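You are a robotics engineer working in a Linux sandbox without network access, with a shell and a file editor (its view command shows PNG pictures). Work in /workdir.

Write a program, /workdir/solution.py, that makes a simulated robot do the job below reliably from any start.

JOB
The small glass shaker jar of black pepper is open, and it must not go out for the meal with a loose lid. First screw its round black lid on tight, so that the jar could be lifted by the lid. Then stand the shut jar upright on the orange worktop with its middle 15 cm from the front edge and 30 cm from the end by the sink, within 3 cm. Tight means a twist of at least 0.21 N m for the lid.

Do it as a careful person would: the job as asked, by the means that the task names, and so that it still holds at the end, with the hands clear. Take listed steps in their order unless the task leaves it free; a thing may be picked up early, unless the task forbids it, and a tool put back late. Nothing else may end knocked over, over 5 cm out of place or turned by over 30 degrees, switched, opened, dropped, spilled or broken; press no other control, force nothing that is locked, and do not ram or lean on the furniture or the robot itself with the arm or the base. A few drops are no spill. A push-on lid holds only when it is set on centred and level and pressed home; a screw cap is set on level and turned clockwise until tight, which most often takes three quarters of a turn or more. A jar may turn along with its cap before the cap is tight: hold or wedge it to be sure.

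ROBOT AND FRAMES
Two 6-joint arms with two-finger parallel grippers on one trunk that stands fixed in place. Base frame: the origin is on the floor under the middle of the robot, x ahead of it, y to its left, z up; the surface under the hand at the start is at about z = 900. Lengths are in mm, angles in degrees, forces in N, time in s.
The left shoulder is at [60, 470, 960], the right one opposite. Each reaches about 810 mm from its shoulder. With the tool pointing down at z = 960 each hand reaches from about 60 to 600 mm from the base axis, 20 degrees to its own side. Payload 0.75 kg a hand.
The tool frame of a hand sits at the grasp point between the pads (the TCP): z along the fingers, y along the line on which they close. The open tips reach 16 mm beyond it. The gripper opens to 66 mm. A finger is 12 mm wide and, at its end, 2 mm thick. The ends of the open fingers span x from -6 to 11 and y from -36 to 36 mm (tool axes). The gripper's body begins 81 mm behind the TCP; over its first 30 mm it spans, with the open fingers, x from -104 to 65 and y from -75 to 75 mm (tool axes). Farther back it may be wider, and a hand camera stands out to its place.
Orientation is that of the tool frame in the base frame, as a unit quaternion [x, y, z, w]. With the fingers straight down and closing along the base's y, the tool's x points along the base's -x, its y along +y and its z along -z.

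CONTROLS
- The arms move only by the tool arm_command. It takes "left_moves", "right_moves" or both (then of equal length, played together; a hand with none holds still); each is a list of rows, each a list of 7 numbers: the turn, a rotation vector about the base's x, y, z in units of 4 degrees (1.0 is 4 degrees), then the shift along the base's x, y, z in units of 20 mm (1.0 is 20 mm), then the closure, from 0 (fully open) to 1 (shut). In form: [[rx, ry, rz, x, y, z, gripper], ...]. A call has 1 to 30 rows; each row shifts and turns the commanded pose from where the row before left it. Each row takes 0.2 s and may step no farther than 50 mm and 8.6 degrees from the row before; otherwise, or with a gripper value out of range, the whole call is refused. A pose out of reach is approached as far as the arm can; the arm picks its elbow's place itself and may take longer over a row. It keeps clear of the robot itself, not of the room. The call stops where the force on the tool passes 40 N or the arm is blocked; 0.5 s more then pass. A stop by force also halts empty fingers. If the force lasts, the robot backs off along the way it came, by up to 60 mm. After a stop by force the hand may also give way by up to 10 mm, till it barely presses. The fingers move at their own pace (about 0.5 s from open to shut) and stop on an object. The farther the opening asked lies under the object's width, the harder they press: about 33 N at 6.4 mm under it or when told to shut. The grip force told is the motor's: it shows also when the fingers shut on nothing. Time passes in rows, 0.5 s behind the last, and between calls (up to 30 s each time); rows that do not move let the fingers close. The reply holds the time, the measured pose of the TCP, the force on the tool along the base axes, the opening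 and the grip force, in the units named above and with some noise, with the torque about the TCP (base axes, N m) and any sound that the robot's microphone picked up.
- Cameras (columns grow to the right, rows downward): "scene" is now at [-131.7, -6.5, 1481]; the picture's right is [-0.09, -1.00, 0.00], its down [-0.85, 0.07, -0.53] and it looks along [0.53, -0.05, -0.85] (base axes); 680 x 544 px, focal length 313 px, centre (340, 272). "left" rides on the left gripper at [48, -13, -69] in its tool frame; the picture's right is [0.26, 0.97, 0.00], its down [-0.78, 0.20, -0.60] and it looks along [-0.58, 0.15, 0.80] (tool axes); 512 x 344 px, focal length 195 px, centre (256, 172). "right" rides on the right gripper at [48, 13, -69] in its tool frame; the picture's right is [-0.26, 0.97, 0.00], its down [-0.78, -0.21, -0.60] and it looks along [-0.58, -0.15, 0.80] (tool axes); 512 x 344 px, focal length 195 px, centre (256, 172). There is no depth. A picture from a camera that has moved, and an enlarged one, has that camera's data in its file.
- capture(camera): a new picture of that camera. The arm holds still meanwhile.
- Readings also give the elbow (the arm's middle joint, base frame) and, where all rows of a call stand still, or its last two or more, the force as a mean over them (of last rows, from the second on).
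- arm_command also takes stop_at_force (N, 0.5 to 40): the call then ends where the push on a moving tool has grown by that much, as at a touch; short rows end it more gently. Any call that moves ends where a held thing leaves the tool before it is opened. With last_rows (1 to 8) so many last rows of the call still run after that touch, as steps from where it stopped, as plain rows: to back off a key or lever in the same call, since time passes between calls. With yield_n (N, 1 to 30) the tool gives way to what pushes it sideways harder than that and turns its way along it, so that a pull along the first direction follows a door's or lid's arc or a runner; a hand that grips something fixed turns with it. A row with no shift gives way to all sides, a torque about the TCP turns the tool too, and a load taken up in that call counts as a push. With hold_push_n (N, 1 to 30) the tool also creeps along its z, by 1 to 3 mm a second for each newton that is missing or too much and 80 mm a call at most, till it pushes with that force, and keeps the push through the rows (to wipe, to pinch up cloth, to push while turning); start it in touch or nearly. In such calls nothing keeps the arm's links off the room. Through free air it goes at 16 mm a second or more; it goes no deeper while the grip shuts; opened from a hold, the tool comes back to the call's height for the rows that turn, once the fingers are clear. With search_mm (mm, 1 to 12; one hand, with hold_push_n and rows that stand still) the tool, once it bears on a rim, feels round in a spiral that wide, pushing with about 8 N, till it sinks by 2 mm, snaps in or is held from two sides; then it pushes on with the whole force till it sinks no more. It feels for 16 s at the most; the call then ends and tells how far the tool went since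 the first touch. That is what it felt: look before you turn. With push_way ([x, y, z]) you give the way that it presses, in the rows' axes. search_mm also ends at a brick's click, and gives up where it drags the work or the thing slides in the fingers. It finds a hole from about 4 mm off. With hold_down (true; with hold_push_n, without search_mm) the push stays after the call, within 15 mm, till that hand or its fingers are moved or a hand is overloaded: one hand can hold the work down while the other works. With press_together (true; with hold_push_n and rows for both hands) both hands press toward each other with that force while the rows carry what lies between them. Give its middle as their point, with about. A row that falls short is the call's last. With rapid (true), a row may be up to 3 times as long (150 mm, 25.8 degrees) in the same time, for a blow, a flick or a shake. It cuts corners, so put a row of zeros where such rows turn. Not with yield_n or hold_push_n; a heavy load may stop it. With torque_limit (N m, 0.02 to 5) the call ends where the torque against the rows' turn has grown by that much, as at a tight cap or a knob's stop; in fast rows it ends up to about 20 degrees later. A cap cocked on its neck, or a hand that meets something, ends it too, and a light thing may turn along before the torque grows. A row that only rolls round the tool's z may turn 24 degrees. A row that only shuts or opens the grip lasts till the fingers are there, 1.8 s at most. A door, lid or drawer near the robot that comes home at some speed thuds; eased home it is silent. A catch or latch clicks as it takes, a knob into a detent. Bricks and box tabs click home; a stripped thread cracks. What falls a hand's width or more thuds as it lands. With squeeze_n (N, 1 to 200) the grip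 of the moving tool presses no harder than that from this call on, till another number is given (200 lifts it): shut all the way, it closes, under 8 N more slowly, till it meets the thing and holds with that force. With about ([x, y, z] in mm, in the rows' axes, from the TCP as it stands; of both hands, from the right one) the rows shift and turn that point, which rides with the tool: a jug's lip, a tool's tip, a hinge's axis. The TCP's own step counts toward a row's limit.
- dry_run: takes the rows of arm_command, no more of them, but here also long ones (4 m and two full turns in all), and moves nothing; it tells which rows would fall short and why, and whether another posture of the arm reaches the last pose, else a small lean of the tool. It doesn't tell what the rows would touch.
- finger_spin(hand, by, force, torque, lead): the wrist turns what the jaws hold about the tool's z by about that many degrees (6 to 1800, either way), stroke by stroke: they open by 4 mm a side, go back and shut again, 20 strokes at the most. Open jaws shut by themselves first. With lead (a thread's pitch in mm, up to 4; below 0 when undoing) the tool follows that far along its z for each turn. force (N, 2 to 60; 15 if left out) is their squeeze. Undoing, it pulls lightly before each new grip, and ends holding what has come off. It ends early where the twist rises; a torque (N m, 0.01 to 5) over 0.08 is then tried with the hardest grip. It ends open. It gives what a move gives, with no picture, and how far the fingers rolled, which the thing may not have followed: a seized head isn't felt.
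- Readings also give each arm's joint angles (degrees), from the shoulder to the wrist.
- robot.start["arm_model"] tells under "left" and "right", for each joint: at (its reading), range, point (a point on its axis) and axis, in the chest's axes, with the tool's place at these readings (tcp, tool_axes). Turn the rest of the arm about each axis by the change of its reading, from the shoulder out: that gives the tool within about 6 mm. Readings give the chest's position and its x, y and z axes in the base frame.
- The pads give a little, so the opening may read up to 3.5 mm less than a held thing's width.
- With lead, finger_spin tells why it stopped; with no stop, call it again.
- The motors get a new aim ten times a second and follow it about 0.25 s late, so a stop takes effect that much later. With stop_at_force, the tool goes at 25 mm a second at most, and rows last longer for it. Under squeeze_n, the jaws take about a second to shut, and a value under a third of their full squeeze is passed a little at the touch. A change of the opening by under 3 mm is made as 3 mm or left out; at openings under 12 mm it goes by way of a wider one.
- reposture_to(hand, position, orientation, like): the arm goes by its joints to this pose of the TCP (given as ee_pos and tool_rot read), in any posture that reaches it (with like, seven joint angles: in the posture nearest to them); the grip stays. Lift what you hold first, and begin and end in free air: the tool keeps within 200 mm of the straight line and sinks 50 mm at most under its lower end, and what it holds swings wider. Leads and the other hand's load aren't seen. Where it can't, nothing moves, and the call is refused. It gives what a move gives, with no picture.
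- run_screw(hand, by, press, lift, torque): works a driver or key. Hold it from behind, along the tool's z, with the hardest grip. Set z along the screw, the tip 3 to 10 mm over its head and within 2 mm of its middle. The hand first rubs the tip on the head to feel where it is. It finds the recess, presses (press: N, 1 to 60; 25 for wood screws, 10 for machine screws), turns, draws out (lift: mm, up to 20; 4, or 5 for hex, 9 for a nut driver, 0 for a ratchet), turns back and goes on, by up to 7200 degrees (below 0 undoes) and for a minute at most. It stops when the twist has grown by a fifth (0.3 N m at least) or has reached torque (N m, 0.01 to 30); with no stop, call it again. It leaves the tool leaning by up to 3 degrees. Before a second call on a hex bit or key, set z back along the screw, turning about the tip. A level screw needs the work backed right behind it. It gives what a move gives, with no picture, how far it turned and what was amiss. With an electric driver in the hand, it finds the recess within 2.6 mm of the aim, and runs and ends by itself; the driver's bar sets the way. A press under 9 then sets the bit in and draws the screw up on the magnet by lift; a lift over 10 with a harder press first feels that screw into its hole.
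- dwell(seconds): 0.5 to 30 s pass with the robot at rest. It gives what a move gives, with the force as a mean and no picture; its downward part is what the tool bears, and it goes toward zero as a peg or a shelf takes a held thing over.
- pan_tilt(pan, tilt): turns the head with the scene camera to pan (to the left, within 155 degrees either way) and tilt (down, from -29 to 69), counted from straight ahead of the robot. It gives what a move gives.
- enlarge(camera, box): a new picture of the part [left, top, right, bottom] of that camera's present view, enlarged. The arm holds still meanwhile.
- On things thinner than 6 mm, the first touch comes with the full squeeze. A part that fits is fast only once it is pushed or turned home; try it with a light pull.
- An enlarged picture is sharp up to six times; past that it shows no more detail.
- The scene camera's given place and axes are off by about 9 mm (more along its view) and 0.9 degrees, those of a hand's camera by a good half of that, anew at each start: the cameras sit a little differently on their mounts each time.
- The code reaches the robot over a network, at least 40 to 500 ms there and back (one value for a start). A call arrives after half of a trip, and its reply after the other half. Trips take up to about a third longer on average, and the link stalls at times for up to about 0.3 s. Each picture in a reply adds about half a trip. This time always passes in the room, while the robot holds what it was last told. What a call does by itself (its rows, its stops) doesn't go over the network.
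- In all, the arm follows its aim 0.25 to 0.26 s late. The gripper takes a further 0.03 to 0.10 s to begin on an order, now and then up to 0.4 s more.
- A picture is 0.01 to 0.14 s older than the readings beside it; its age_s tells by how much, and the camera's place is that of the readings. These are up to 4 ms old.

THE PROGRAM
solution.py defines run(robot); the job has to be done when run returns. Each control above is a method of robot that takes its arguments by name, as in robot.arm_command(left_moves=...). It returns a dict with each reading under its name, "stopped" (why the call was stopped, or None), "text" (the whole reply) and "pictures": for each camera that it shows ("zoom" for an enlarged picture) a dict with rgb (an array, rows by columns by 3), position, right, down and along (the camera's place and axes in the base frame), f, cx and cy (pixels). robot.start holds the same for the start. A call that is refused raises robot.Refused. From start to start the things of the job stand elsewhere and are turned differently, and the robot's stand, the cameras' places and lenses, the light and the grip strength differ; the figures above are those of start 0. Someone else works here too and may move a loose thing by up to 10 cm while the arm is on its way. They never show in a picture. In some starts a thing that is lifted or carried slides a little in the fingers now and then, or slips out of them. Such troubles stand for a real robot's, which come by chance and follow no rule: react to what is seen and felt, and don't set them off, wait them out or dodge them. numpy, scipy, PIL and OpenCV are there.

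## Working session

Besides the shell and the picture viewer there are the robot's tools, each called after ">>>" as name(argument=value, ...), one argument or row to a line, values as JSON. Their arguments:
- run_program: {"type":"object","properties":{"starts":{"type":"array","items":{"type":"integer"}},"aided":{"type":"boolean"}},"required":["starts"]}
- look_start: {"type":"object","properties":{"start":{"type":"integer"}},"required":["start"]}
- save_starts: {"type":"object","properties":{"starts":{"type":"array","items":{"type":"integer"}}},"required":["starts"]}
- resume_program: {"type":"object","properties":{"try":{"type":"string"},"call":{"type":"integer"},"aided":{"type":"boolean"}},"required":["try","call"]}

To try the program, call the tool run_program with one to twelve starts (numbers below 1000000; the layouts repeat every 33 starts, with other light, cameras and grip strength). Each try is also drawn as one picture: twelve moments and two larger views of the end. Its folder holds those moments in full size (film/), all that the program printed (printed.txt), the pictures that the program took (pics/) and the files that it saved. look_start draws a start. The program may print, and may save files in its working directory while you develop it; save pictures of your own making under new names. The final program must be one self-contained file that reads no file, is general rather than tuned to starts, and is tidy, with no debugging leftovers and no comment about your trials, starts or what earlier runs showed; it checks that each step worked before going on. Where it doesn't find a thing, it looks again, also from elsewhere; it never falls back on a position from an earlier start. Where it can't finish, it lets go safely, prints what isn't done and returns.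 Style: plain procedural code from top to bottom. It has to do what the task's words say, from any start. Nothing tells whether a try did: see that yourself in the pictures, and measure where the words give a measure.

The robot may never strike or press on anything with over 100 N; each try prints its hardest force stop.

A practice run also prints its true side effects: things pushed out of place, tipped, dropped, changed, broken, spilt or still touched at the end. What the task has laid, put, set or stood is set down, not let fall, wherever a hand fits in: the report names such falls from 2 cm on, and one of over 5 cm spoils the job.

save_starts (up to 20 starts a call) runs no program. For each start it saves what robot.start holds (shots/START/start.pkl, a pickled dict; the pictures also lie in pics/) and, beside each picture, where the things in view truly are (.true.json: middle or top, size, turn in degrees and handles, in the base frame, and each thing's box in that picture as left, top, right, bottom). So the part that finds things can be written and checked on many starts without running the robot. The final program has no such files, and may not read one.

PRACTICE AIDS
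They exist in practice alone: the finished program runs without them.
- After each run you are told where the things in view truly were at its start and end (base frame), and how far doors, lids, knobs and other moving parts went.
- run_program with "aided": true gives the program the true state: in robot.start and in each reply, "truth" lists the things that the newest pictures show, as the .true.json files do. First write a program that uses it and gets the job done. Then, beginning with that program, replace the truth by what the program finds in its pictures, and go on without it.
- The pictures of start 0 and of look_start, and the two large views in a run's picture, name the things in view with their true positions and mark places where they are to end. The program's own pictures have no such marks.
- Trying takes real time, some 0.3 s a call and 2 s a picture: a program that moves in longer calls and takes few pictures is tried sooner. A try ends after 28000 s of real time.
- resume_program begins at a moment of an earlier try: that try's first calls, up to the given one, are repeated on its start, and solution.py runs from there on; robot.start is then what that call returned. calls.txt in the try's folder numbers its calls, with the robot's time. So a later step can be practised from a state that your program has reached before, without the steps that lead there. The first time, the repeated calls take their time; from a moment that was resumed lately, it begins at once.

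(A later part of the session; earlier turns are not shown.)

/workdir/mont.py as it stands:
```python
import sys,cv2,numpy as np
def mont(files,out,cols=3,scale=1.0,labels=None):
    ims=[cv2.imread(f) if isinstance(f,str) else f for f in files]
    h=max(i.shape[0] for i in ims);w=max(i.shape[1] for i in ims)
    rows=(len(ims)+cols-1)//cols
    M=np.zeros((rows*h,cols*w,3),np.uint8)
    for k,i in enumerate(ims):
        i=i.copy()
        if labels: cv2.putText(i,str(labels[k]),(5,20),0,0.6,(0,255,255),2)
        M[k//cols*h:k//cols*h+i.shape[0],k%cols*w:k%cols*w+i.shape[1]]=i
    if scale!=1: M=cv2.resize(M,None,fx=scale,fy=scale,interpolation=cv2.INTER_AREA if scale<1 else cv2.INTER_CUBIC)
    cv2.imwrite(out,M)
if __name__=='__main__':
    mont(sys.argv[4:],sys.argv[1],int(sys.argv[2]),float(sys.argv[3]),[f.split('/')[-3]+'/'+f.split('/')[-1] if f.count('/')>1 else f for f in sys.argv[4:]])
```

>>> run_program(
  starts=[0],
  aided=true,
)

```text
start 0: the program ran to its end; ended at 17 s after 21 calls; force stops 0; side effects: none; picture: runs/003_start0/film.png
truly, at the start (base frame, mm): spice jar middle [427.0, 232.0, 950.0], turned 19.0 degrees; right end of the worktop top [710.0, 30.0, 900.0], turned -90.0 degrees; lid middle [414.0, 50.0, 909.0], turned -90.0 degrees; top right unit drawer middle [543.0, -50.0, 780.0], slid to 0.0 (shut 0.0, open 475.0); fork middle [670.0, -35.0, 911.0], turned -2.0 degrees
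truly, at the end (base frame, mm): spice jar middle [427.0, 232.0, 950.0], turned 19.0 degrees; right end of the worktop top [710.0, 30.0, 900.0], turned -90.0 degrees; lid middle [414.0, 50.0, 909.0], turned -90.0 degrees
truly, parts that move: top right unit drawer slides from 0 (shut) to 475 (open) mm: 0 at the start, 0 to 0 on the way, 0 at the end
-282.7, 1109.6] 14.7
clock: 15.9
left_ee_pos: [283.4, 378.5, 1147.8]
left_tool_rot: [0.001, 1.0, 0.002, -0.009]
left_contact_force: [10.2, -2.0, 6.9]
left_torque: [0.06, -0.1, -0.03]
left_finger_gap: 66.0
left_grip_force: 0.1
left_joint angles: [22.1, -19.3, 0.0, 92.9, 0.2, 107.5, 22.0]
left_elbow: [20.0, 485.9, 1263.0]
right_ee_pos: [288.2, -282.8, 1109.4]
right_tool_rot: [-0.001, 1.0, -0.004, -0.009]
right_contact_force: [8.6, 6.7, 7.5]
right_torque: [-0.26, 0.31, -0.03]
right_finger_gap: 66.0
right_grip_force: 0.0
right_joint angles: [39.2, -10.9, 0.0, 92.6, 0.4, 99.3, 39.1]
right_elbow: [61.1, -469.0, 1265.9]
chest position: [0.2, -0.2, 960.0]
chest axes: [[1.0, 0.0, 0.0], [0.0, 1.0, 0.0], [0.0, 0.0, 1.0]]
head pan, tilt: [0.0, 44.9] []
taken
6.80 times; it has an f, cx and cy of its own {'position': array([-1.1660e+02,  1.0000e-01,  1.5001e+03]), 'right': array([ 5.e-04, -1.e+00,  0.e+00]), 'down': array([-7.062e-01, -4.000e-04, -7.080e-01]), 'along': array([ 7.080e-01,  4.000e-04, -7.062e-01]), 'f': 2127.4, 'cx': 979.2, 'cy': 258.4, 'age_s': 0.039, 'rgb': (544, 680, 3)}
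6.80 times; it has an f, cx and cy of its own {'position': array([-1.1660e+02,  1.0000e-01,  1.5001e+03]), 'right': array([ 5.e-04, -1.e+00,  0.e+00]), 'down': array([-7.062e-01, -4.000e-04, -7.080e-01]), 'along': array([ 7.080e-01,  4.000e-04, -7.062e-01]), 'f': 2127.4, 'cx': 476.0, 'cy': 156.4, 'age_s': 0.04, 'rgb': (544, 680, 3)}
6.80 times; it has an f, cx and cy of its own {'position': array([-1.1660e+02,  1.0000e-01,  1.5001e+03]), 'right': array([ 5.e-04, -1.e+00,  0.e+00]), 'down': array([-7.062e-01, -4.000e-04, -7.080e-01]), 'along': array([ 7.080e-01,  4.000e-04, -7.062e-01]), 'f': 2127.4, 'cx': -544.0, 'cy': -108.8, 'age_s': 0.041, 'rgb': (544, 680, 3)}
{'stopped': None, 'text': 'left hand would fall short: row 1 (row 1: the arm is stretched; short by 96.0 mm and 0.0 degrees; no clear posture reaches the last pose from here)', 'left hand would fall short': 'row 1 (row 1: the arm is stretched; short by 96.0 mm and 0.0 degrees; no clear posture reaches the last pose from here)', 'truth': [{'name': 'spice jar', 'centre': [427.0, 232.0, 950.0], 'size': [43.0, 43.0, 100.0], 'yaw': 19.0, 'tilt': 0, 'foot_top_z': [900.0, 1000.0]}, {'name': 'right end of the worktop', 'top': [710.0, 30.0, 900.0], 'size': [600.0, 740.0], 'yaw': -90.0}, {'name': 'lid', 'centre': [414.0, 50.0, 909.0], 'size': [39.0, 39.0, 18.0], 'yaw': -90.0, 'tilt': 0, 'foot_top_z': [900.0, 918.0]}], 'pictures': {}}
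```

```bash
cd /workdir; ls runs/003_start0 runs/003_start0/pics; head -c 5000 runs/003_start0/printed.txt; cat runs/003_start0/calls.txt | head -5
```

```text
runs/003_start0:
calls.txt
film
film.png
pics
printed.txt
solution.py

runs/003_start0/pics:
000_left.json
000_left.png
000_right.json
000_right.png
000_scene.json
000_scene.png
020_scene.json
020_scene.png
021_zoom.json
021_zoom.png
022_zoom.json
022_zoom.png
023_zoom.json
023_zoom.png
[{'name': 'spice jar', 'centre': [427.0, 232.0, 950.0], 'size': [43.0, 43.0, 100.0], 'yaw': 19.0, 'tilt': 0, 'foot_top_z': [900.0, 1000.0]}, {'name': 'right end of the worktop', 'top': [710.0, 30.0, 900.0], 'size': [600.0, 740.0], 'yaw': -90.0}, {'name': 'lid', 'centre': [414.0, 50.0, 909.0], 'size': [39.0, 39.0, 18.0], 'yaw': -90.0, 'tilt': 0, 'foot_top_z': [900.0, 918.0]}, {'name': 'top right unit drawer', 'centre': [543.0, -50.0, 780.0], 'handles': [[311.0, -50.0, 797.0]], 'moves': 'slides', 'axis': [-1.0, 0.0, 0.0], 'now': 0.0, 'shut_open': [0.0, 475.0]}, {'name': 'fork', 'centre': [670.0, -35.0, 911.0], 'size': [195.0, 25.0, 22.0], 'yaw': -2.0, 'tilt': 0, 'foot_top_z': [900.0, 922.0], 'handles': [[643.0, -34.0, 907.0]]}]
clock: 2.2
left_ee_pos: [283.3, 375.6, 1147.3]
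left_tool_rot: [0.001, 1.0, 0.003, -0.008]
left_contact_force: [9.4, -5.9, 6.5]
left_torque: [-0.02, -0.29, 0.06]
left_finger_gap: 66.0
left_grip_force: 0.1
left_joint angles: [22.8, -19.1, 0.0, 92.8, 0.1, 107.3, 22.7]
left_elbow: [20.9, 486.0, 1262.9]
right_ee_pos: [288.5, -279.9, 1107.6]
right_tool_rot: [-0.001, 1.0, -0.004, -0.009]
right_contact_force: [9.6, 8.3, 8.1]
right_torque: [-0.35, 0.25, -0.03]
right_finger_gap: 66.0
right_grip_force: 0.1
right_joint angles: [39.5, -10.6, 0.0, 92.7, 0.3, 99.0, 39.4]
right_elbow: [63.0, -467.9, 1265.9]
left joints allow a turn about the tool's z of: [190.0, -150.0]
right joints allow a turn about the tool's z of: [130.0, -210.0]
chest position: [0.2, -0.2, 960.0]
chest axes: [[1.0, 0.0, 0.0], [0.0, 1.0, 0.0], [0.0, 0.0, 1.0]]
head pan, tilt: [-5.0, 58.0] ['stopped', 'text', 'clock', 'left_ee_pos', 'left_tool_rot', 'left_contact_force', 'left_torque', 'left_finger_gap', 'left_grip_force', 'left_joint angles', 'left_elbow', 'right_ee_pos', 'right_tool_rot', 'right_contact_force', 'right_torque', 'right_finger_gap', 'right_grip_force', 'right_joint angles', 'right_elbow', "left joints allow a turn about the tool's z of", "right joints allow a turn about the tool's z of", 'chest position', 'chest axes', 'head pan, tilt', 'truth', 'pictures'] []
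clock: 3.2
left_ee_pos: [283.1, 376.8, 1146.8]
left_tool_rot: [0.001, 1.0, 0.003, -0.008]
left_contact_force: [9.4, -5.3, 6.2]
left_mean force: [9.13, -5.76, 6.93]
left_torque: [0.0, -0.22, 0.07]
left_finger_gap: 66.0
left_grip_force: 0.2
left_joint angles: [22.7, -19.2, 0.0, 93.0, 0.1, 107.3, 22.6]
left_elbow: [20.9, 486.0, 1262.9]
right_ee_pos: [288.5, -281.2, 1106.8]
right_tool_rot: [-0.001, 1.0, -0.004, -0.009]
right_contact_force: [8.8, 8.9, 6.8]
right_mean force: [9.86, 8.93, 7.21]
right_torque: [-0.01, 0.02, -0.04]
right_finger_gap: 66.0
right_grip_force: 0.1
right_joint angles: [39.4, -10.7, 0.0, 92.8, 0.4, 98.9, 39.3]
right_elbow: [62.3, -467.9, 1266.1]
left joints allow a turn about the tool's z of: [190.0, -150.0]
right joints allow a turn about the tool's z of: [130.0, -210.0]
chest position: [0.2, -0.2, 960.0]
chest axes: [[1.0, 0.0, 0.0], [0.0, 1.0, 0.0], [0.0, 0.0, 1.0]]
head pan, tilt: [-5.0, 58.0]
[283.0, 376.9, 1146.7] [288.4, -281.3, 1106.7] 4.3
[282.9, 376.9, 1146.7] [288.3, -281.5, 1106.7] 5.1
[282.8, 377.0, 1146.8] [287.7, -282.0, 1107.0] 6.0
[283.2, 377.9, 1147.0] [287.8, -283.0, 1107.3] 6.8
[283.2, 378.0, 1147.2] [287.4, -283.0, 1108.7] 7.7
[283.5, 378.4, 1147.5] [287.5, -282.9, 1109.9] 8.5
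[284.3, 379.2, 1149.0] [287.5, -283.2, 1111.2] 9.6
[284.5, 379.5, 1149.3] [287.5, -283.3, 1111.5] 10.4
[284.5, 379.4, 1149.4] [287.5, -283.3, 1111.6] 11.3
[284.5, 379.5, 1149.4] [287.6, -283.2, 1111.7] 12.2
[284.4, 379.5, 1149.3] [287.6, -283.3, 1111.6] 13.0
[283.8, 378.5, 1148.1] [288.3, -282.6, 1110.8] 13.8
[283.6, 378.5, 1147.9] [288.3, -282.7, 1109.6] 14.7
clock: 15.9
left_ee_pos: [283.4, 378.5, 1147.8]
left_tool_rot: [0.001, 1.0, 0.002, -0.009]
left_contact_force: [10.2, -2.0, 6.9]
left_torque: [0.06, -0.1, -0.03]
left_finger_gap: 66.0
left_grip_force: 0.1
left_joint angles: [22.1, -19.3, 0.0, 92.9, 0.2, 107.5, 22.0]
left_elbow: [20.0, 485.9, 1263.0]
right_ee_pos: [288.2, -282.8, 1109.4]
right_tool_rot: [-0.001, 1.0, -0.004, -0.009]
right_contact_force: [8.6, 6.7, 7.5]
right_torque: [-0.26, 0.31, -0.03]
right_finger_gap: 66.0
right_grip_force: 0.0
right_joint angles: [39.2, -10.9, 0.0, 92.6, 0.4, 99.3, 39.1]
right_elbow: [61.1, -469.0, 1265.9]
chest position: [0.2, -0.2, 960.0]
chest axes: [[1.0, 0.0, 0.0], [0.0, 1.0, 0.0], [0.0, 0.0, 1.0]]
head pan, tilt: [0.0, 44.9] []
taken
6.80 times; it has an f, cx and cy of its own {'position': array([-1.1660e+02,  1.0000e-01,  1.5001e+03]), 'right': array([ 5.e-04, -1.e+00,  0.e+00]), 'down': array([-7.062e-01, -4.000e-04, -7.080e-01]), 'along': array([ 7.080e-01,  4.000e-04, -7.062e-01]), 'f': 2127.4, 'cx': 979.2, 'cy': 258.4, 'age_s': 0.039, 'rgb': (544, 680, 3)}
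6.80 times; it has an f, cx and cy of its own {'position': array([-1.1660e+02,  1.0000e-01,  1.5001e+03]), 'right': array([ 5.e-04, -1.e+00,  0.e+00]), 'down': array([-7.062e-01, -4.000e-04, -7.080e-01]), 'along': array([ 7.080e-01,  4.000e-041 2.2 s arm_command
2 3.2 s arm_command
3 4.3 s arm_command
4 5.1 s arm_command
5 6.0 s arm_command
```

```bash
cd /workdir; python3 mont.py v/a.png 2 1 runs/003_start0/pics/02[0-3]*.png
```

```text
(no output)
```

View /workdir/v/a.png

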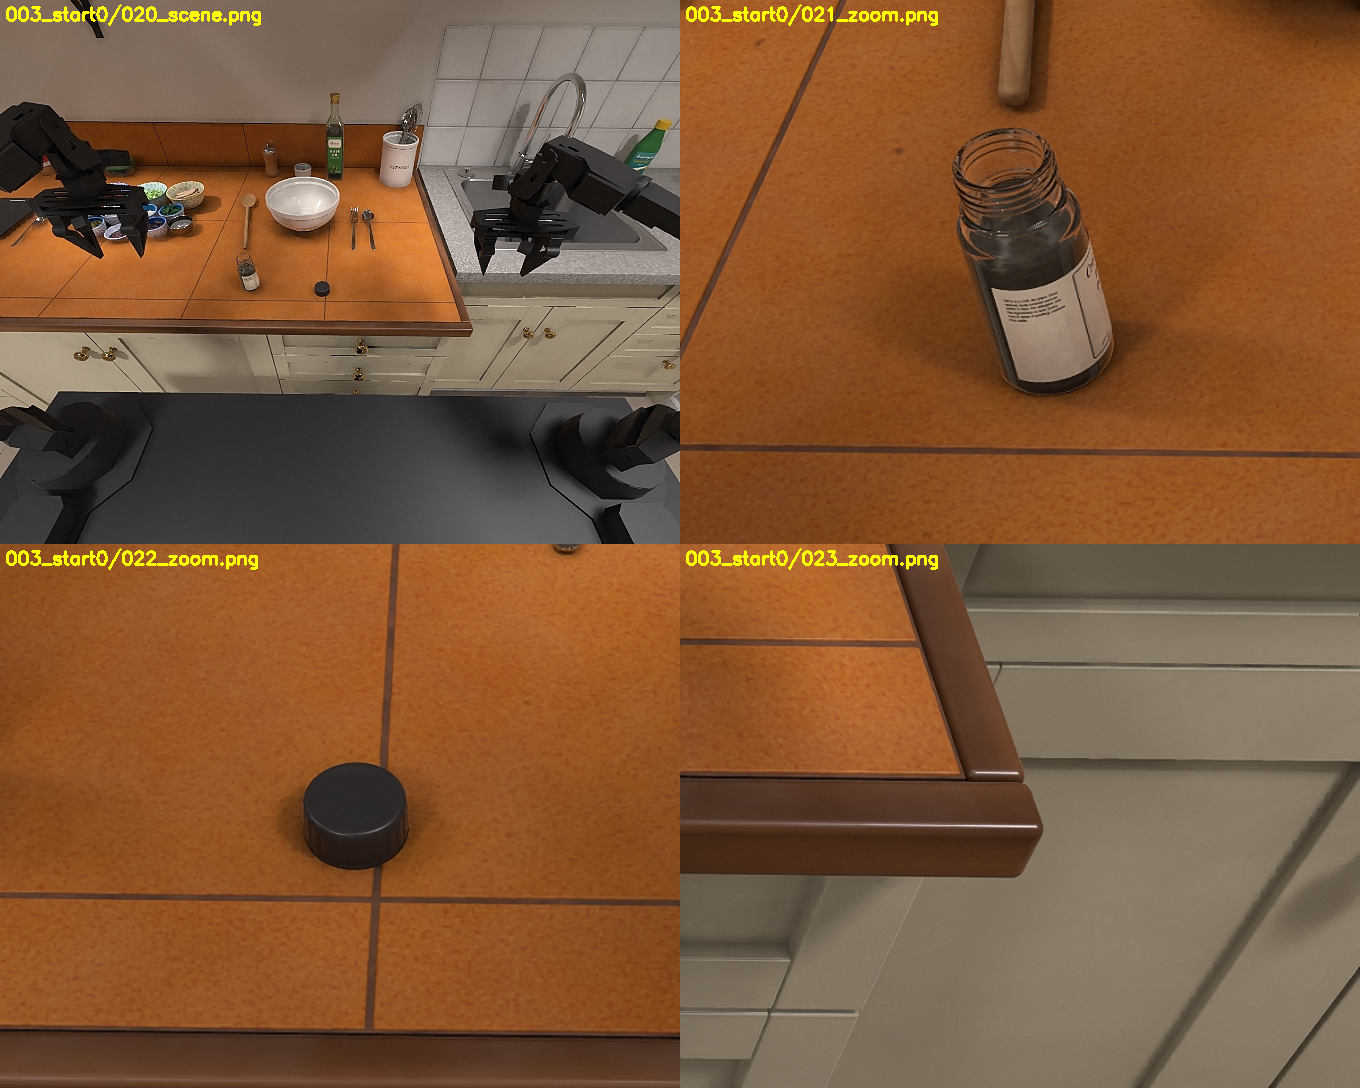

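```bash
cd /workdir; cat > lib.py <<'E'
import pickle,json,glob,numpy as np,cv2,os
from scipy.spatial.transform import Rotation as Rot
from mont import mont
np.set_printoptions(precision=2,suppress=True,linewidth=170)
def shot(s):
    st=pickle.load(open(f'shots/{s}/start.pkl','rb'))
    th={}
    for c in ['left','right','scene']:
        for t in json.load(open(f'shots/{s}/pics/000_{c}.true.json'))['things']: th[t['name']]=t
    return st,th
def load(f):
    f=f.replace('.png','').replace('.json','')
    p=json.load(open(f+'.json'))
    for k in ('position','right','down','along'): p[k]=np.array(p[k],float)
    p['rgb']=cv2.imread(f+'.png')[:,:,::-1].copy()
    return p
def proj(p,X):
    d=np.asarray(X,float)-p['position']
    z=d@p['along']
    return np.stack([p['cx']+p['f']*(d@p['right'])/z,p['cy']+p['f']*(d@p['down'])/z],-1)
def rect(p,x0,x1,y0,y1,step=1.,z=900):
    xs=np.arange(x1,x0,-step);ys=np.arange(y1,y0,-step)
    X=np.stack(np.broadcast_arrays(xs[:,None],ys[None,:],z),-1).astype(float)
    uv=proj(p,X).astype(np.float32)-0.5
    uv[(X-p['position'])@p['along']<1]=-10
    return cv2.remap(p['rgb'],uv[...,0],uv[...,1],cv2.INTER_LINEAR)
def corner(th):
    t=th['right end of the worktop']['top']; return np.array([t[0]-410,t[1]-330])
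E
cat > t1.py <<'E'
from lib import *
ims=[];lab=[]
for s in (3,17,27):
    st,th=shot(s);c=corner(th)
    for cam in ('scene','left','right'):
        im=rect(st['pictures'][cam],c[0]-50,c[0]+750,c[1]-50,c[1]+1050,2)[:,:,::-1].copy()
        for x in range(0,701,100):
            for y in range(0,1001,100):
                cv2.circle(im,(int((1050-y)/2),int((750-x)/2)),1,(255,255,0),-1)
        ims.append(im);lab.append(f'{s} {cam}')
mont(ims,'v/a.png',3,1,lab)
E
python3 t1.py
```

```text
(no output)
```

View /workdir/v/a.png

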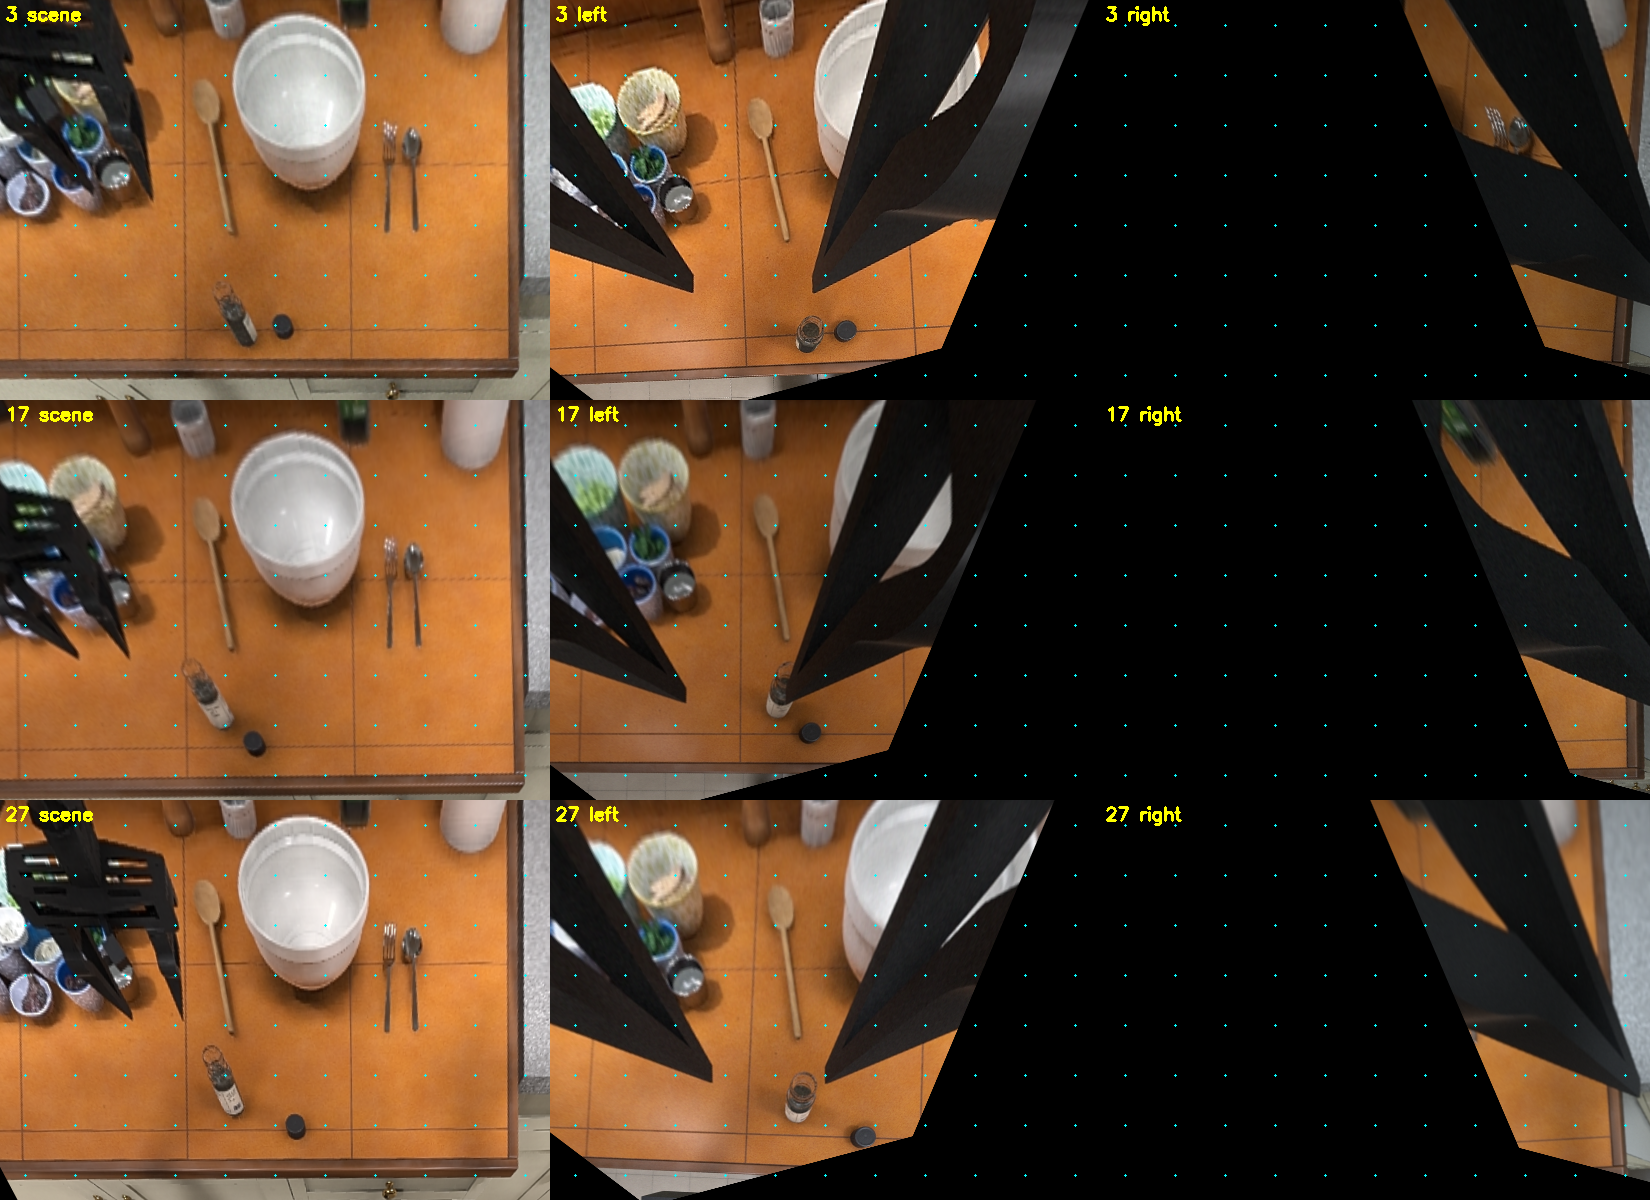

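```bash
cd /workdir; cat > base.py <<'E'
import numpy as np, pickle, time, cv2
from scipy.spatial.transform import Rotation as Rot
np.set_printoptions(precision=2,suppress=True,linewidth=200)
S={}
LOG=[]
SH={'left':np.array([60,470,960.]),'right':np.array([60,-470,960.])}
def proj(p,X):
    d=np.array(X)-p['position']
    return np.array([p['cx']+p['f']*d@p['right']/(d@p['along']),p['cy']+p['f']*d@p['down']/(d@p['along'])])
def call(name,**k):
    r=getattr(S['robot'],name)(**k)
    if 'left_ee_pos' in r: S['r']=r
    if 'truth' in r:
        for t in r['truth']: S['T'][t['name']]=t
    LOG.append((name,k,{a:b for a,b in r.items() if a!='pictures'},{h:(S[h][0].copy(),S[h][1].as_quat()) for h in SH},S.get('tag')))
    return r
def init(robot):
    S['robot']=robot;S['r']=robot.start;S['T']={t['name']:t for t in robot.start.get('truth',[])}
    if 'left_ee_pos' not in S['r']: S['r']=robot.dwell(seconds=0.5)
    for h in SH: S[h]=[*pose(h),1. if S['r'][h+'_grip_force']>3 else 0.]
def save(): pickle.dump(LOG,open('log.pkl','wb'))
def pose(h): return np.array(S['r'][h+'_ee_pos']),Rot.from_quat(S['r'][h+'_tool_rot'])
def go(h,p=None,R=None,g=None,step=30,turn=8,hold=0,**k):
    p0,R0,g0=S[h]
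    p=p0 if p is None else np.array(p,float);R=R0 if R is None else R;g=g0 if g is None else g
    w=(R*R0.inv()).as_rotvec(degrees=True);d=p-p0
    n=int(max(1,np.ceil(np.linalg.norm(w)/turn),np.ceil(np.linalg.norm(d)/step)))
    rows=[[*(w/n/4),*(d/n/20),g]]*n+[[0,0,0,0,0,0,g]]*hold
    S[h]=[p,R,g]
    for i in range(0,len(rows),30):
        r=call('arm_command',**{h+'_moves':rows[i:i+30]},**k)
        if r['stopped']:
            print('STOP',r['stopped']);S[h]=[*pose(h),g];break
    return r
def dither(h,n=10,a=6,b=1.5):
    g=S[h][2]
    rad=S[h][0]-SH[h];rad[2]=0;rad/=np.linalg.norm(rad)
    u=np.r_[np.array([1,1,1])*b/4,(rad+np.cross([0,0,1],rad))*a/20]
    amp=[0]+[(-1)**i*(1-i/n) for i in range(n)]+[0]
    return call('arm_command',**{h+'_moves':[[*(u*x),g] for x in np.diff(amp)]})
def show(h,tag=''):
    p,R=pose(h);r=S['r'];T=S['T']
    print(tag,h,'t',r['clock'],'p',p,'err',p-S[h][0],(R*S[h][1].inv()).as_rotvec(degrees=True),'F',r[h+'_contact_force'],r[h+'_torque'],'gap',r[h+'_finger_gap'],r[h+'_grip_force'],*[(k[:3],T[k]['centre'],T[k]['yaw'],T[k]['tilt']) for k in('spice jar','lid') if k in T])
def frame(az,pitch):
    return Rot.from_euler('z',az,degrees=True)*Rot.from_euler('y',90+pitch,degrees=True)
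def azim(h,p): return np.degrees(np.arctan2(p[1]-SH[h][1],p[0]-SH[h][0]))
def cap(c):
    p=call('capture',camera=c)['pictures'][c];S['pic_'+c]=p;return p
def zoom(X,w=113):
    u,v=proj(S['pic_scene'],X);h=w*0.8
    l=int(np.clip(u-w/2,0,680-w));t=int(np.clip(v-h/2,0,544-h))
    return call('enlarge',camera='scene',box=[l,t,int(l+w),int(t+h)])['pictures']['zoom']
E
cat > e2.py <<'E'
def run(robot):
    init(robot)
    try: main()
    finally: save()
def main():
    T=S['T'];J=np.array(T['spice jar']['centre']);L=np.array(T['lid']['centre'])
    go('left',[300,420,1150],frame(0,90));go('right',[300,-420,1150],frame(0,90))
    call('pan_tilt',pan=0,tilt=48);cap('scene')
    for x in (330,530):
        for y in (-200,0,200,400): zoom([x,y,900])
    h='left';R=frame(0,90)
    for z in (1080,1000,950):
        go(h,[L[0],L[1],z],R);show(h);dither(h);show(h,'dith');cap(h)
    zoom(L+[0,0,50])
    go(h,[L[0],L[1],921],R,step=8);show(h);cap(h);zoom(L+[0,0,50])
    go(h,g=1,squeeze_n=20);show(h,'grip');cap(h);zoom(L+[0,0,50])
    go(h,[L[0],L[1],1100],step=20);show(h,'lift');cap(h)
    go(h,[320,330,1100]);show(h)
    h='right';az=azim(h,J);R=frame(az,18);d=R.apply([0,0,1])
    G=np.array([J[0],J[1],955]);flat=np.array([d[0],d[1],0])/np.hypot(d[0],d[1])
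    go(h,G-flat*100+[0,0,120],R);show(h);cap('scene');zoom(G-flat*160+[0,0,120],200)
    go(h,G-flat*70+[0,0,10],R);dither(h);show(h);cap(h);zoom(G-flat*120,160)
    go(h,G,R,step=10);show(h);cap(h);zoom(G)
    go(h,g=1,squeeze_n=40);show(h,'grip');cap(h);zoom(G)
    h='left'
    go(h,[J[0],J[1],1100]);show(h);cap(h)
    go(h,[J[0],J[1],1035],step=15);dither(h);show(h)
    for i in range(3):
        e=np.array(T['spice jar']['centre'])-T['lid']['centre'];e[2]=1017-T['lid']['centre'][2]
        go(h,S[h][0]+e);dither(h);show(h,'al')
    cap('left');cap('right');zoom(G+[0,0,50]);cap('scene')
    call('dwell',seconds=0.5)
E
cat base.py e2.py > solution.py
```

```text
(no output)
```

>>> run_program(
  starts=[2],
  aided=true,
)

```text
start 2: the program ran to its end; ended at 57 s after 59 calls; force stops 0; side effects: spice jar is still touched; picture: runs/004_start2/film.png
truly, at the start (base frame, mm): spice jar middle [308.0, 125.0, 950.0], turned -133.0 degrees; right end of the worktop top [660.0, 30.0, 900.0], turned -90.0 degrees; lid middle [364.0, 50.0, 909.0], turned -90.0 degrees; top right unit drawer middle [493.0, -50.0, 780.0], slid to 0.0 (shut 0.0, open 475.0); mixing bowl middle [660.0, 120.0, 950.0], turned -90.0 degrees; steel cup middle [609.0, 491.0, 916.0], turned -90.0 degrees; wooden spoon middle [665.0, 305.0, 908.0], turned 10.0 degrees; fork middle [620.0, -35.0, 911.0], turned -2.0 degrees; spoon middle [620.0, -85.0, 909.0], turned 3.0 degrees; olive bowl middle [590.0, 560.0, 920.0], turned -90.0 degrees
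truly, at the end (base frame, mm): spice jar middle [318.0, 123.0, 951.0], turned -130.0 degrees; right end of the worktop top [660.0, 30.0, 900.0], turned -90.0 degrees; lid middle [362.0, 78.0, 909.0], turned -88.0 degrees; top right unit drawer middle [493.0, -50.0, 780.0], slid to 0.0 (shut 0.0, open 475.0); mixing bowl middle [660.0, 120.0, 950.0], turned -90.0 degrees; fork middle [620.0, -35.0, 911.0], turned -2.0 degrees; spoon middle [620.0, -85.0, 909.0], turned 3.0 degrees; second right unit drawer middle [493.0, -50.0, 636.0], slid to 0.0 (shut 0.0, open 475.0); wooden spoon middle [665.0, 305.0, 908.0], turned 10.0 degrees
truly, parts that move: top right unit drawer slides from 0 (shut) to 475 (open) mm: 0 at the start, 0 to 0 on the way, 0 at the end; second right unit drawer slides from 0 (shut) to 475 (open) mm: 0 at the start, 0 to 0 on the way, 0 at the end
 0.21, 0.04] gap 0.0 20.0 ('spi', [308.0, 125.0, 950.0], -133.0, 0) ('lid', [363.0, 76.0, 909.0], -88.0, 0)
lift left t 25.6 p [ 362.8   51.4 1076.4] err [ -1.2   1.4 -23.6] [ 0.23 -0.34  0.  ] F [-3.4, 4.8, -5.0] [-1.32, -0.86, 0.01] gap 0.0 20.1 ('spi', [308.0, 125.0, 950.0], -133.0, 0) ('lid', [362.0, 78.0, 909.0], -88.0, 0)
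 left t 28.6 p [ 319.6  331.9 1081.1] err [ -0.4   1.9 -18.9] [0.34 0.92 0.23] F [12.2, -7.6, 7.6] [0.31, 0.35, 0.02] gap 0.0 20.7 ('spi', [308.0, 125.0, 950.0], -133.0, 0) ('lid', [362.0, 78.0, 909.0], -88.0, 0)
 right t 32.3 p [ 268.5   25.4 1073.2] err [-1.03 -7.3  -1.8 ] [-0.78  1.11  0.53] F [-4.0, -14.0, -1.1] [-0.28, 0.18, -0.15] gap 66.0 0.1 ('spi', [308.0, 125.0, 950.0], -133.0, 0) ('lid', [362.0, 78.0, 909.0], -88.0, 0)
 right t 36.6 p [279.9  56.1 964.1] err [-1.17 -4.29 -0.9 ] [-0.48  0.46  0.92] F [1.7, 1.5, 2.0] [0.02, -0.06, 0.05] gap 66.0 0.0 ('spi', [308.0, 125.0, 950.0], -133.0, 0) ('lid', [362.0, 78.0, 909.0], -88.0, 0)
 right t 39.0 p [306.  117.8 954.8] err [-2.  -7.2 -0.2] [-0.5   0.36  1.05] F [-6.5, -17.0, 1.4] [0.36, -0.09, 0.0] gap 66.0 0.0 ('spi', [308.0, 125.0, 950.0], -133.0, 0) ('lid', [362.0, 78.0, 909.0], -88.0, 0)
grip right t 40.7 p [305.8 119.3 955.1] err [-2.2 -5.7  0.1] [-0.37  0.45  1.03] F [-3.3, -7.4, 4.6] [-0.47, 0.13, -0.05] gap 41.9 25.8 ('spi', [317.0, 122.0, 951.0], -130.0, 4) ('lid', [362.0, 78.0, 909.0], -88.0, 0)
 left t 42.8 p [ 305.4  132.8 1082.8] err [ -2.6   7.8 -17.2] [-0.    0.    0.34] F [-10.4, 14.8, -10.5] [-0.34, -0.2, -0.04] gap 0.0 20.4 ('spi', [317.0, 122.0, 951.0], -130.0, 4) ('lid', [362.0, 78.0, 909.0], -88.0, 0)
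 left t 47.2 p [ 305.5  130.4 1009.6] err [ -2.5   5.4 -25.4] [0.92 0.34 0.23] F [3.7, -5.3, 0.6] [0.09, 0.01, -0.02] gap 0.0 20.5 ('spi', [318.0, 123.0, 951.0], -130.0, 4) ('lid', [362.0, 78.0, 909.0], -88.0, 0)
al left t 51.6 p [ 263.2  173.7 1121.4] err [ -0.8   3.7 -21.6] [0.8  0.23 0.23] F [5.9, -7.1, 6.2] [0.42, 0.2, 0.02] gap 0.0 20.4 ('spi', [318.0, 123.0, 951.0], -130.0, 4) ('lid', [362.0, 78.0, 909.0], -88.0, 0)
al left t 54.0 p [ 223.8  211.4 1230.5] err [  3.8  -3.6 -20.5] [-0.46 -0.57  0.34] F [-5.4, 6.6, -24.2] [-2.51, -1.61, -0.05] gap 0.0 20.2 ('spi', [318.0, 123.0, 951.0], -130.0, 4) ('lid', [362.0, 78.0, 909.0], -88.0, 0)
al left t 55.5 p [ 225.   212.  1231.6] err [  49.   -48.  -127.4] [-0.8  -0.69  0.8 ] F [-7.1, 7.7, -30.9] [-3.23, -2.13, 0.01] gap 0.0 20.4 ('spi', [318.0, 123.0, 951.0], -130.0, 4) ('lid', [362.0, 78.0, 909.0], -88.0, 0)
```

```bash
cd /workdir; head -12 runs/004_start2/printed.txt; ls runs/004_start2/pics/*.png | xargs -n1 basename | tr '\n' ' '; python3 -c "
import pickle
L=pickle.load(open('runs/004_start2/log.pkl','rb'))
for i,(n,k,r,c,_) in enumerate(L):
    ex=[l for l in r['text'].split('\n') if not l.startswith(('left_','right_','chest','head','clock','left joints','right joints','taken'))]
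    if ex and n!='enlarge': print(i+1,n,ex)
"
```

```text
 left t 10.1 p [ 363.8   52.8 1079.3] err [-0.2  2.8 -0.7] [-0.34 -0.34 -0.  ] F [-7.0, 10.6, -8.1] [-1.12, -0.73, -0.07] gap 66.0 0.0 ('spi', [308.0, 125.0, 950.0], -133.0, 0) ('lid', [364.0, 50.0, 909.0], -90.0, 0)
dith left t 10.9 p [ 365.7   50.  1082.8] err [1.7 0.  2.8] [-1.49 -1.15 -0.  ] F [-2.7, 3.7, -4.5] [-2.23, -1.55, -0.08] gap 66.0 0.1 ('spi', [308.0, 125.0, 950.0], -133.0, 0) ('lid', [364.0, 50.0, 909.0], -90.0, 0)
 left t 12.2 p [362.6  54.  978.7] err [ -1.4   4.  -21.3] [2.18 1.37 0.  ] F [18.2, -25.3, 5.6] [0.23, 0.22, -0.04] gap 66.0 0.1 ('spi', [308.0, 125.0, 950.0], -133.0, 0) ('lid', [364.0, 50.0, 909.0], -90.0, 0)
dith left t 15.0 p [362.3  54.2 985.3] err [ -1.7   4.2 -14.7] [1.15 0.46 0.23] F [16.0, -21.9, 6.4] [0.37, 0.3, -0.05] gap 66.0 0.0 ('spi', [308.0, 125.0, 950.0], -133.0, 0) ('lid', [364.0, 50.0, 909.0], -90.0, 0)
 left t 16.1 p [361.6  54.9 937.6] err [ -2.4   4.9 -12.4] [1.15 0.46 0.11] F [14.3, -20.6, 5.7] [0.23, 0.23, -0.03] gap 65.8 0.1 ('spi', [308.0, 125.0, 950.0], -133.0, 0) ('lid', [364.0, 50.0, 909.0], -90.0, 0)
dith left t 18.8 p [361.   57.  940.5] err [-3.   7.  -9.5] [1.03 0.34 0.11] F [4.2, -5.9, 2.0] [0.4, 0.18, 0.0] gap 66.0 0.1 ('spi', [308.0, 125.0, 950.0], -133.0, 0) ('lid', [363.0, 50.0, 909.0], -90.0, 0)
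 left t 20.3 p [362.1  51.6 936. ] err [-1.9  1.6 15. ] [-1.72 -1.15 -0.  ] F [8.6, -13.8, 22.3] [0.03, 0.46, -0.11] gap 65.7 0.1 ('spi', [308.0, 125.0, 950.0], -133.0, 0) ('lid', [364.0, 47.0, 913.0], -91.0, 13)
grip left t 23.1 p [361.   49.7 935.2] err [-3.  -0.3 14.2] [-1.72 -1.15  0.11] F [0.1, -3.4, 14.9] [0.02, 0.21, 0.04] gap 0.0 20.0 ('spi', [308.0, 125.0, 950.0], -133.0, 0) ('lid', [363.0, 76.0, 909.0], -88.0, 0)
lift left t 25.6 p [ 362.8   51.4 1076.4] err [ -1.2   1.4 -23.6] [ 0.23 -0.34  0.  ] F [-3.4, 4.8, -5.0] [-1.32, -0.86, 0.01] gap 0.0 20.1 ('spi', [308.0, 125.0, 950.0], -133.0, 0) ('lid', [362.0, 78.0, 909.0], -88.0, 0)
 left t 28.6 p [ 319.6  331.9 1081.1] err [ -0.4   1.9 -18.9] [0.34 0.92 0.23] F [12.2, -7.6, 7.6] [0.31, 0.35, 0.02] gap 0.0 20.7 ('spi', [308.0, 125.0, 950.0], -133.0, 0) ('lid', [362.0, 78.0, 909.0], -88.0, 0)
 right t 32.3 p [ 268.5   25.4 1073.2] err [-1.03 -7.3  -1.8 ] [-0.78  1.11  0.53] F [-4.0, -14.0, -1.1] [-0.28, 0.18, -0.15] gap 66.0 0.1 ('spi', [308.0, 125.0, 950.0], -133.0, 0) ('lid', [362.0, 78.0, 909.0], -88.0, 0)
 right t 36.6 p [279.9  56.1 964.1] err [-1.17 -4.29 -0.9 ] [-0.48  0.46  0.92] F [1.7, 1.5, 2.0] [0.02, -0.06, 0.05] gap 66.0 0.0 ('spi', [308.0, 125.0, 950.0], -133.0, 0) ('lid', [362.0, 78.0, 909.0], -88.0, 0)
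000_left.png 000_right.png 000_scene.png 005_scene.png 006_zoom.png 007_zoom.png 008_zoom.png 009_zoom.png 010_zoom.png 011_zoom.png 012_zoom.png 013_zoom.png 016_left.png 020_left.png 024_left.png 025_zoom.png 027_left.png 028_zoom.png 030_left.png 031_zoom.png 034_left.png 038_scene.png 039_zoom.png 042_right.png 043_zoom.png 046_right.png 047_zoom.png 049_right.png 050_zoom.png 052_left.png 063_left.png 064_right.png 065_zoom.png 066_scene.png 13 arm_command ['left hand out of reach, approached as far as the arm can: row 13 (row 13: the arm is stretched; short by 4.0 mm and 0.0 degrees)']
14 arm_command ['left hand out of reach, approached as far as the arm can: row 1 (row 1: the arm is stretched; short by 8.0 mm and 2.0 degrees)']
29 arm_command ['left hand out of reach, approached as far as the arm can: row 9 (row 9: the arm is stretched; short by 17.0 mm and 0.0 degrees)']
52 arm_command ['left hand out of reach, approached as far as the arm can: row 1 (row 1: joint 5 at its end (1 is at the shoulder); short by 7.0 mm and 2.0 degrees)']
53 arm_command ['left hand out of reach, approached as far as the arm can: row 1 (row 1: joint 5 at its end (1 is at the shoulder); short by 23.0 mm and 0.0 degrees)']
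54 arm_command ['left hand out of reach, approached as far as the arm can: row 1 (row 1: joint 5 at its end (1 is at the shoulder); short by 7.0 mm and 2.0 degrees)']
```

```bash
cd /workdir; P=runs/004_start2/pics; python3 mont.py v/a.png 3 0.9 $P/{020_left,025_zoom,028_zoom,039_zoom,043_zoom,047_zoom,042_right,046_right,050_zoom}.png
```

```text
(no output)
```

View /workdir/v/a.png

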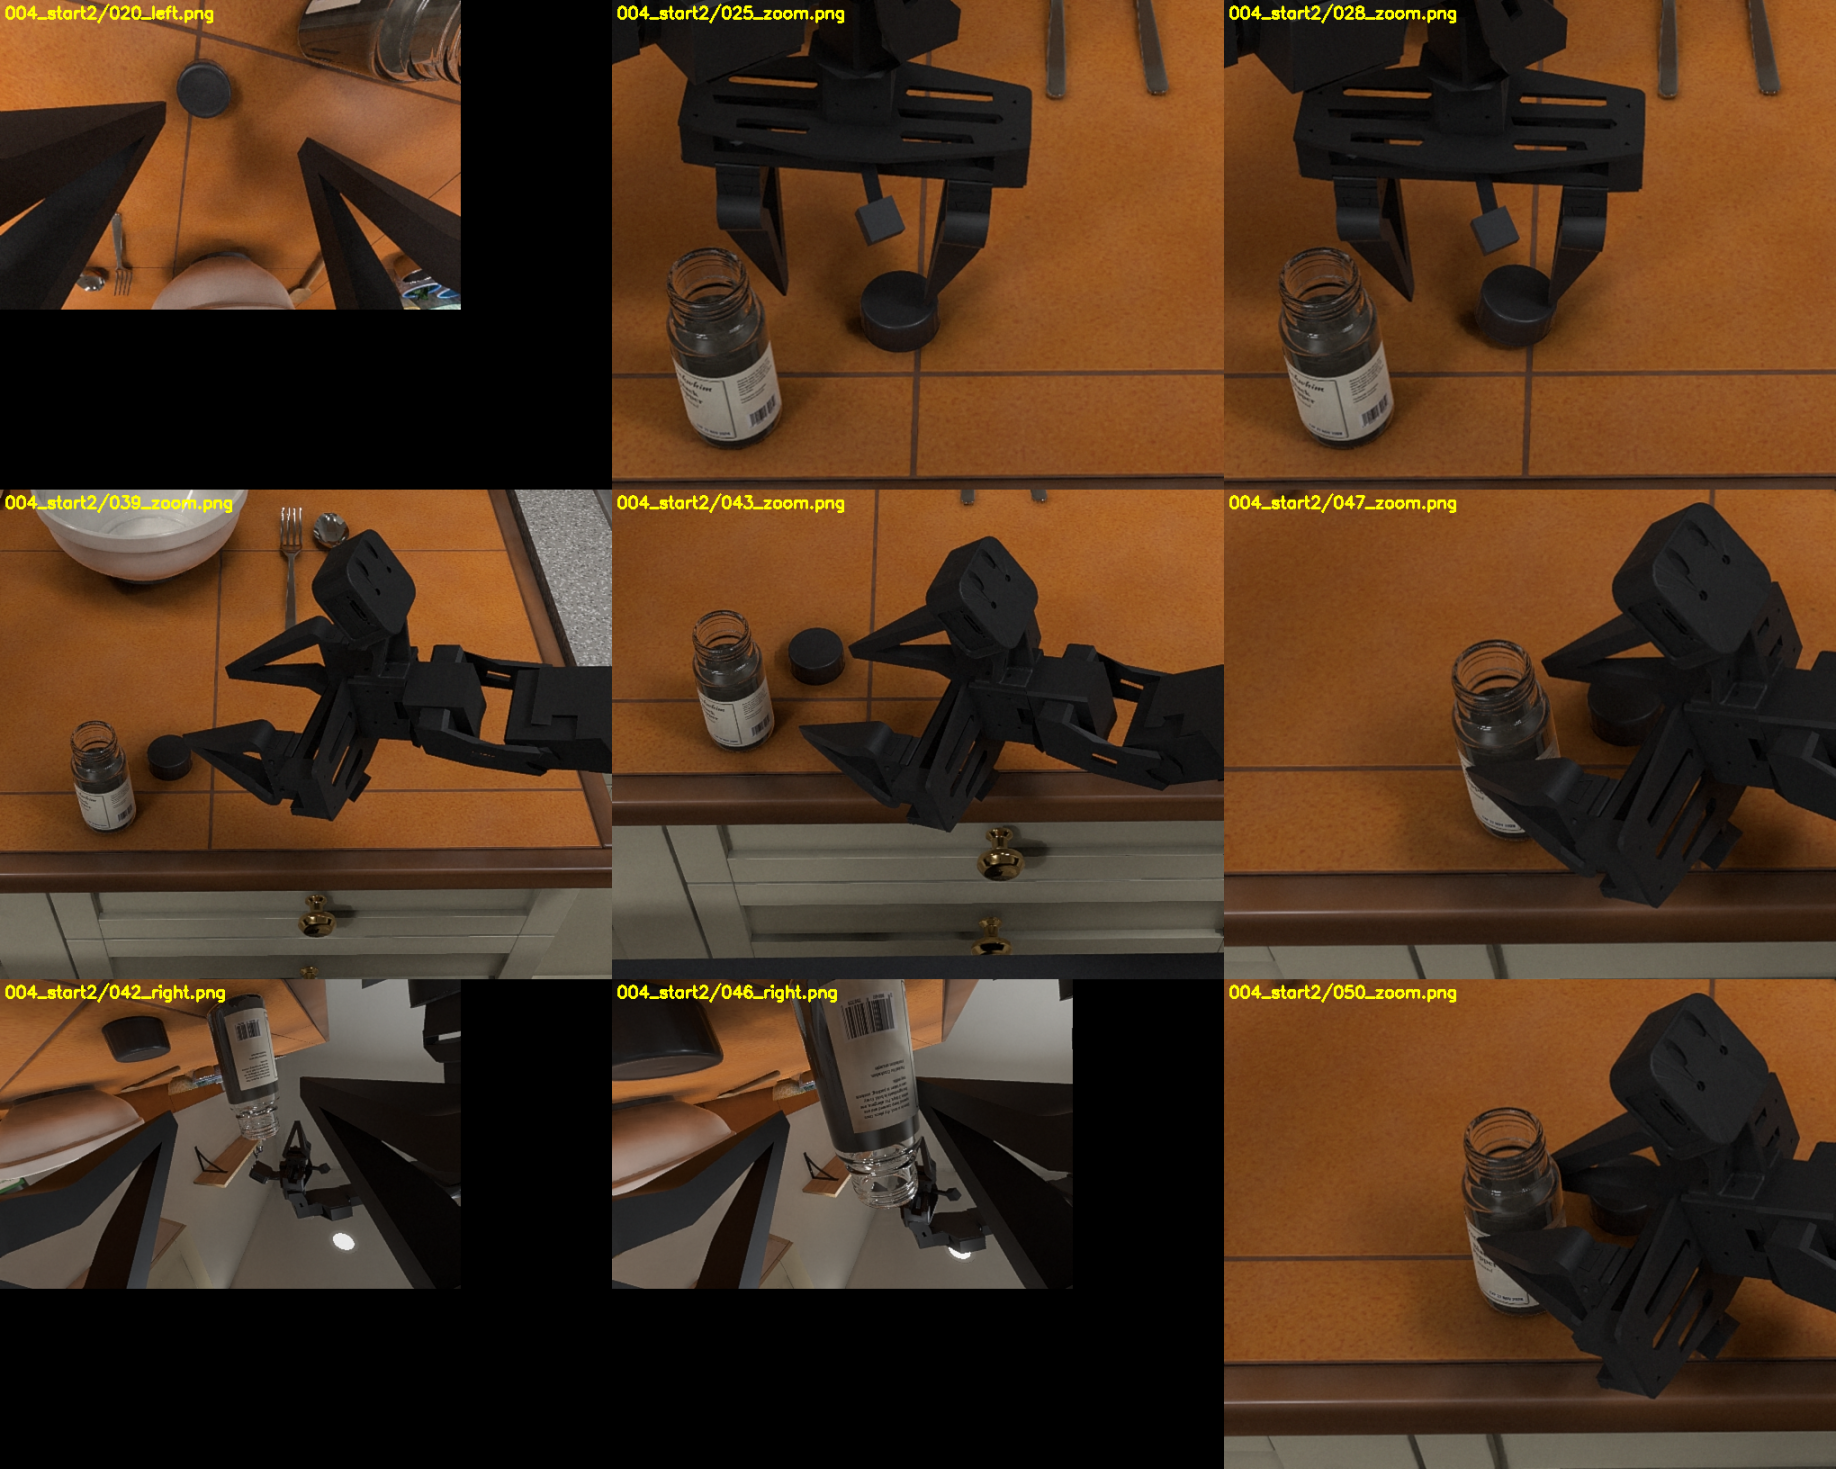

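```bash
cd /workdir; cat > t2.py <<'E'
from lib import *
P='runs/004_start2/pics/'
def hp(im,s0=1.0,s1=5):
    g=np.log(im.astype(np.float32)[...,:2].sum(-1)+10)
    return cv2.GaussianBlur(g,(0,0),s0)-cv2.GaussianBlur(g,(0,0),s1)
ims=[]
for f in ('007_zoom','016_left','020_left','024_left'):
    p=load(P+f)
    im=rect(p,260,520,-120,180,0.5)
    ims.append(cv2.cvtColor(np.clip(128+hp(im,1.5,8)*2500,0,255).astype(np.uint8),cv2.COLOR_GRAY2BGR))
mont(ims,'v/a.png',2,1)
E
python3 t2.py
```

```text
(no output)
```

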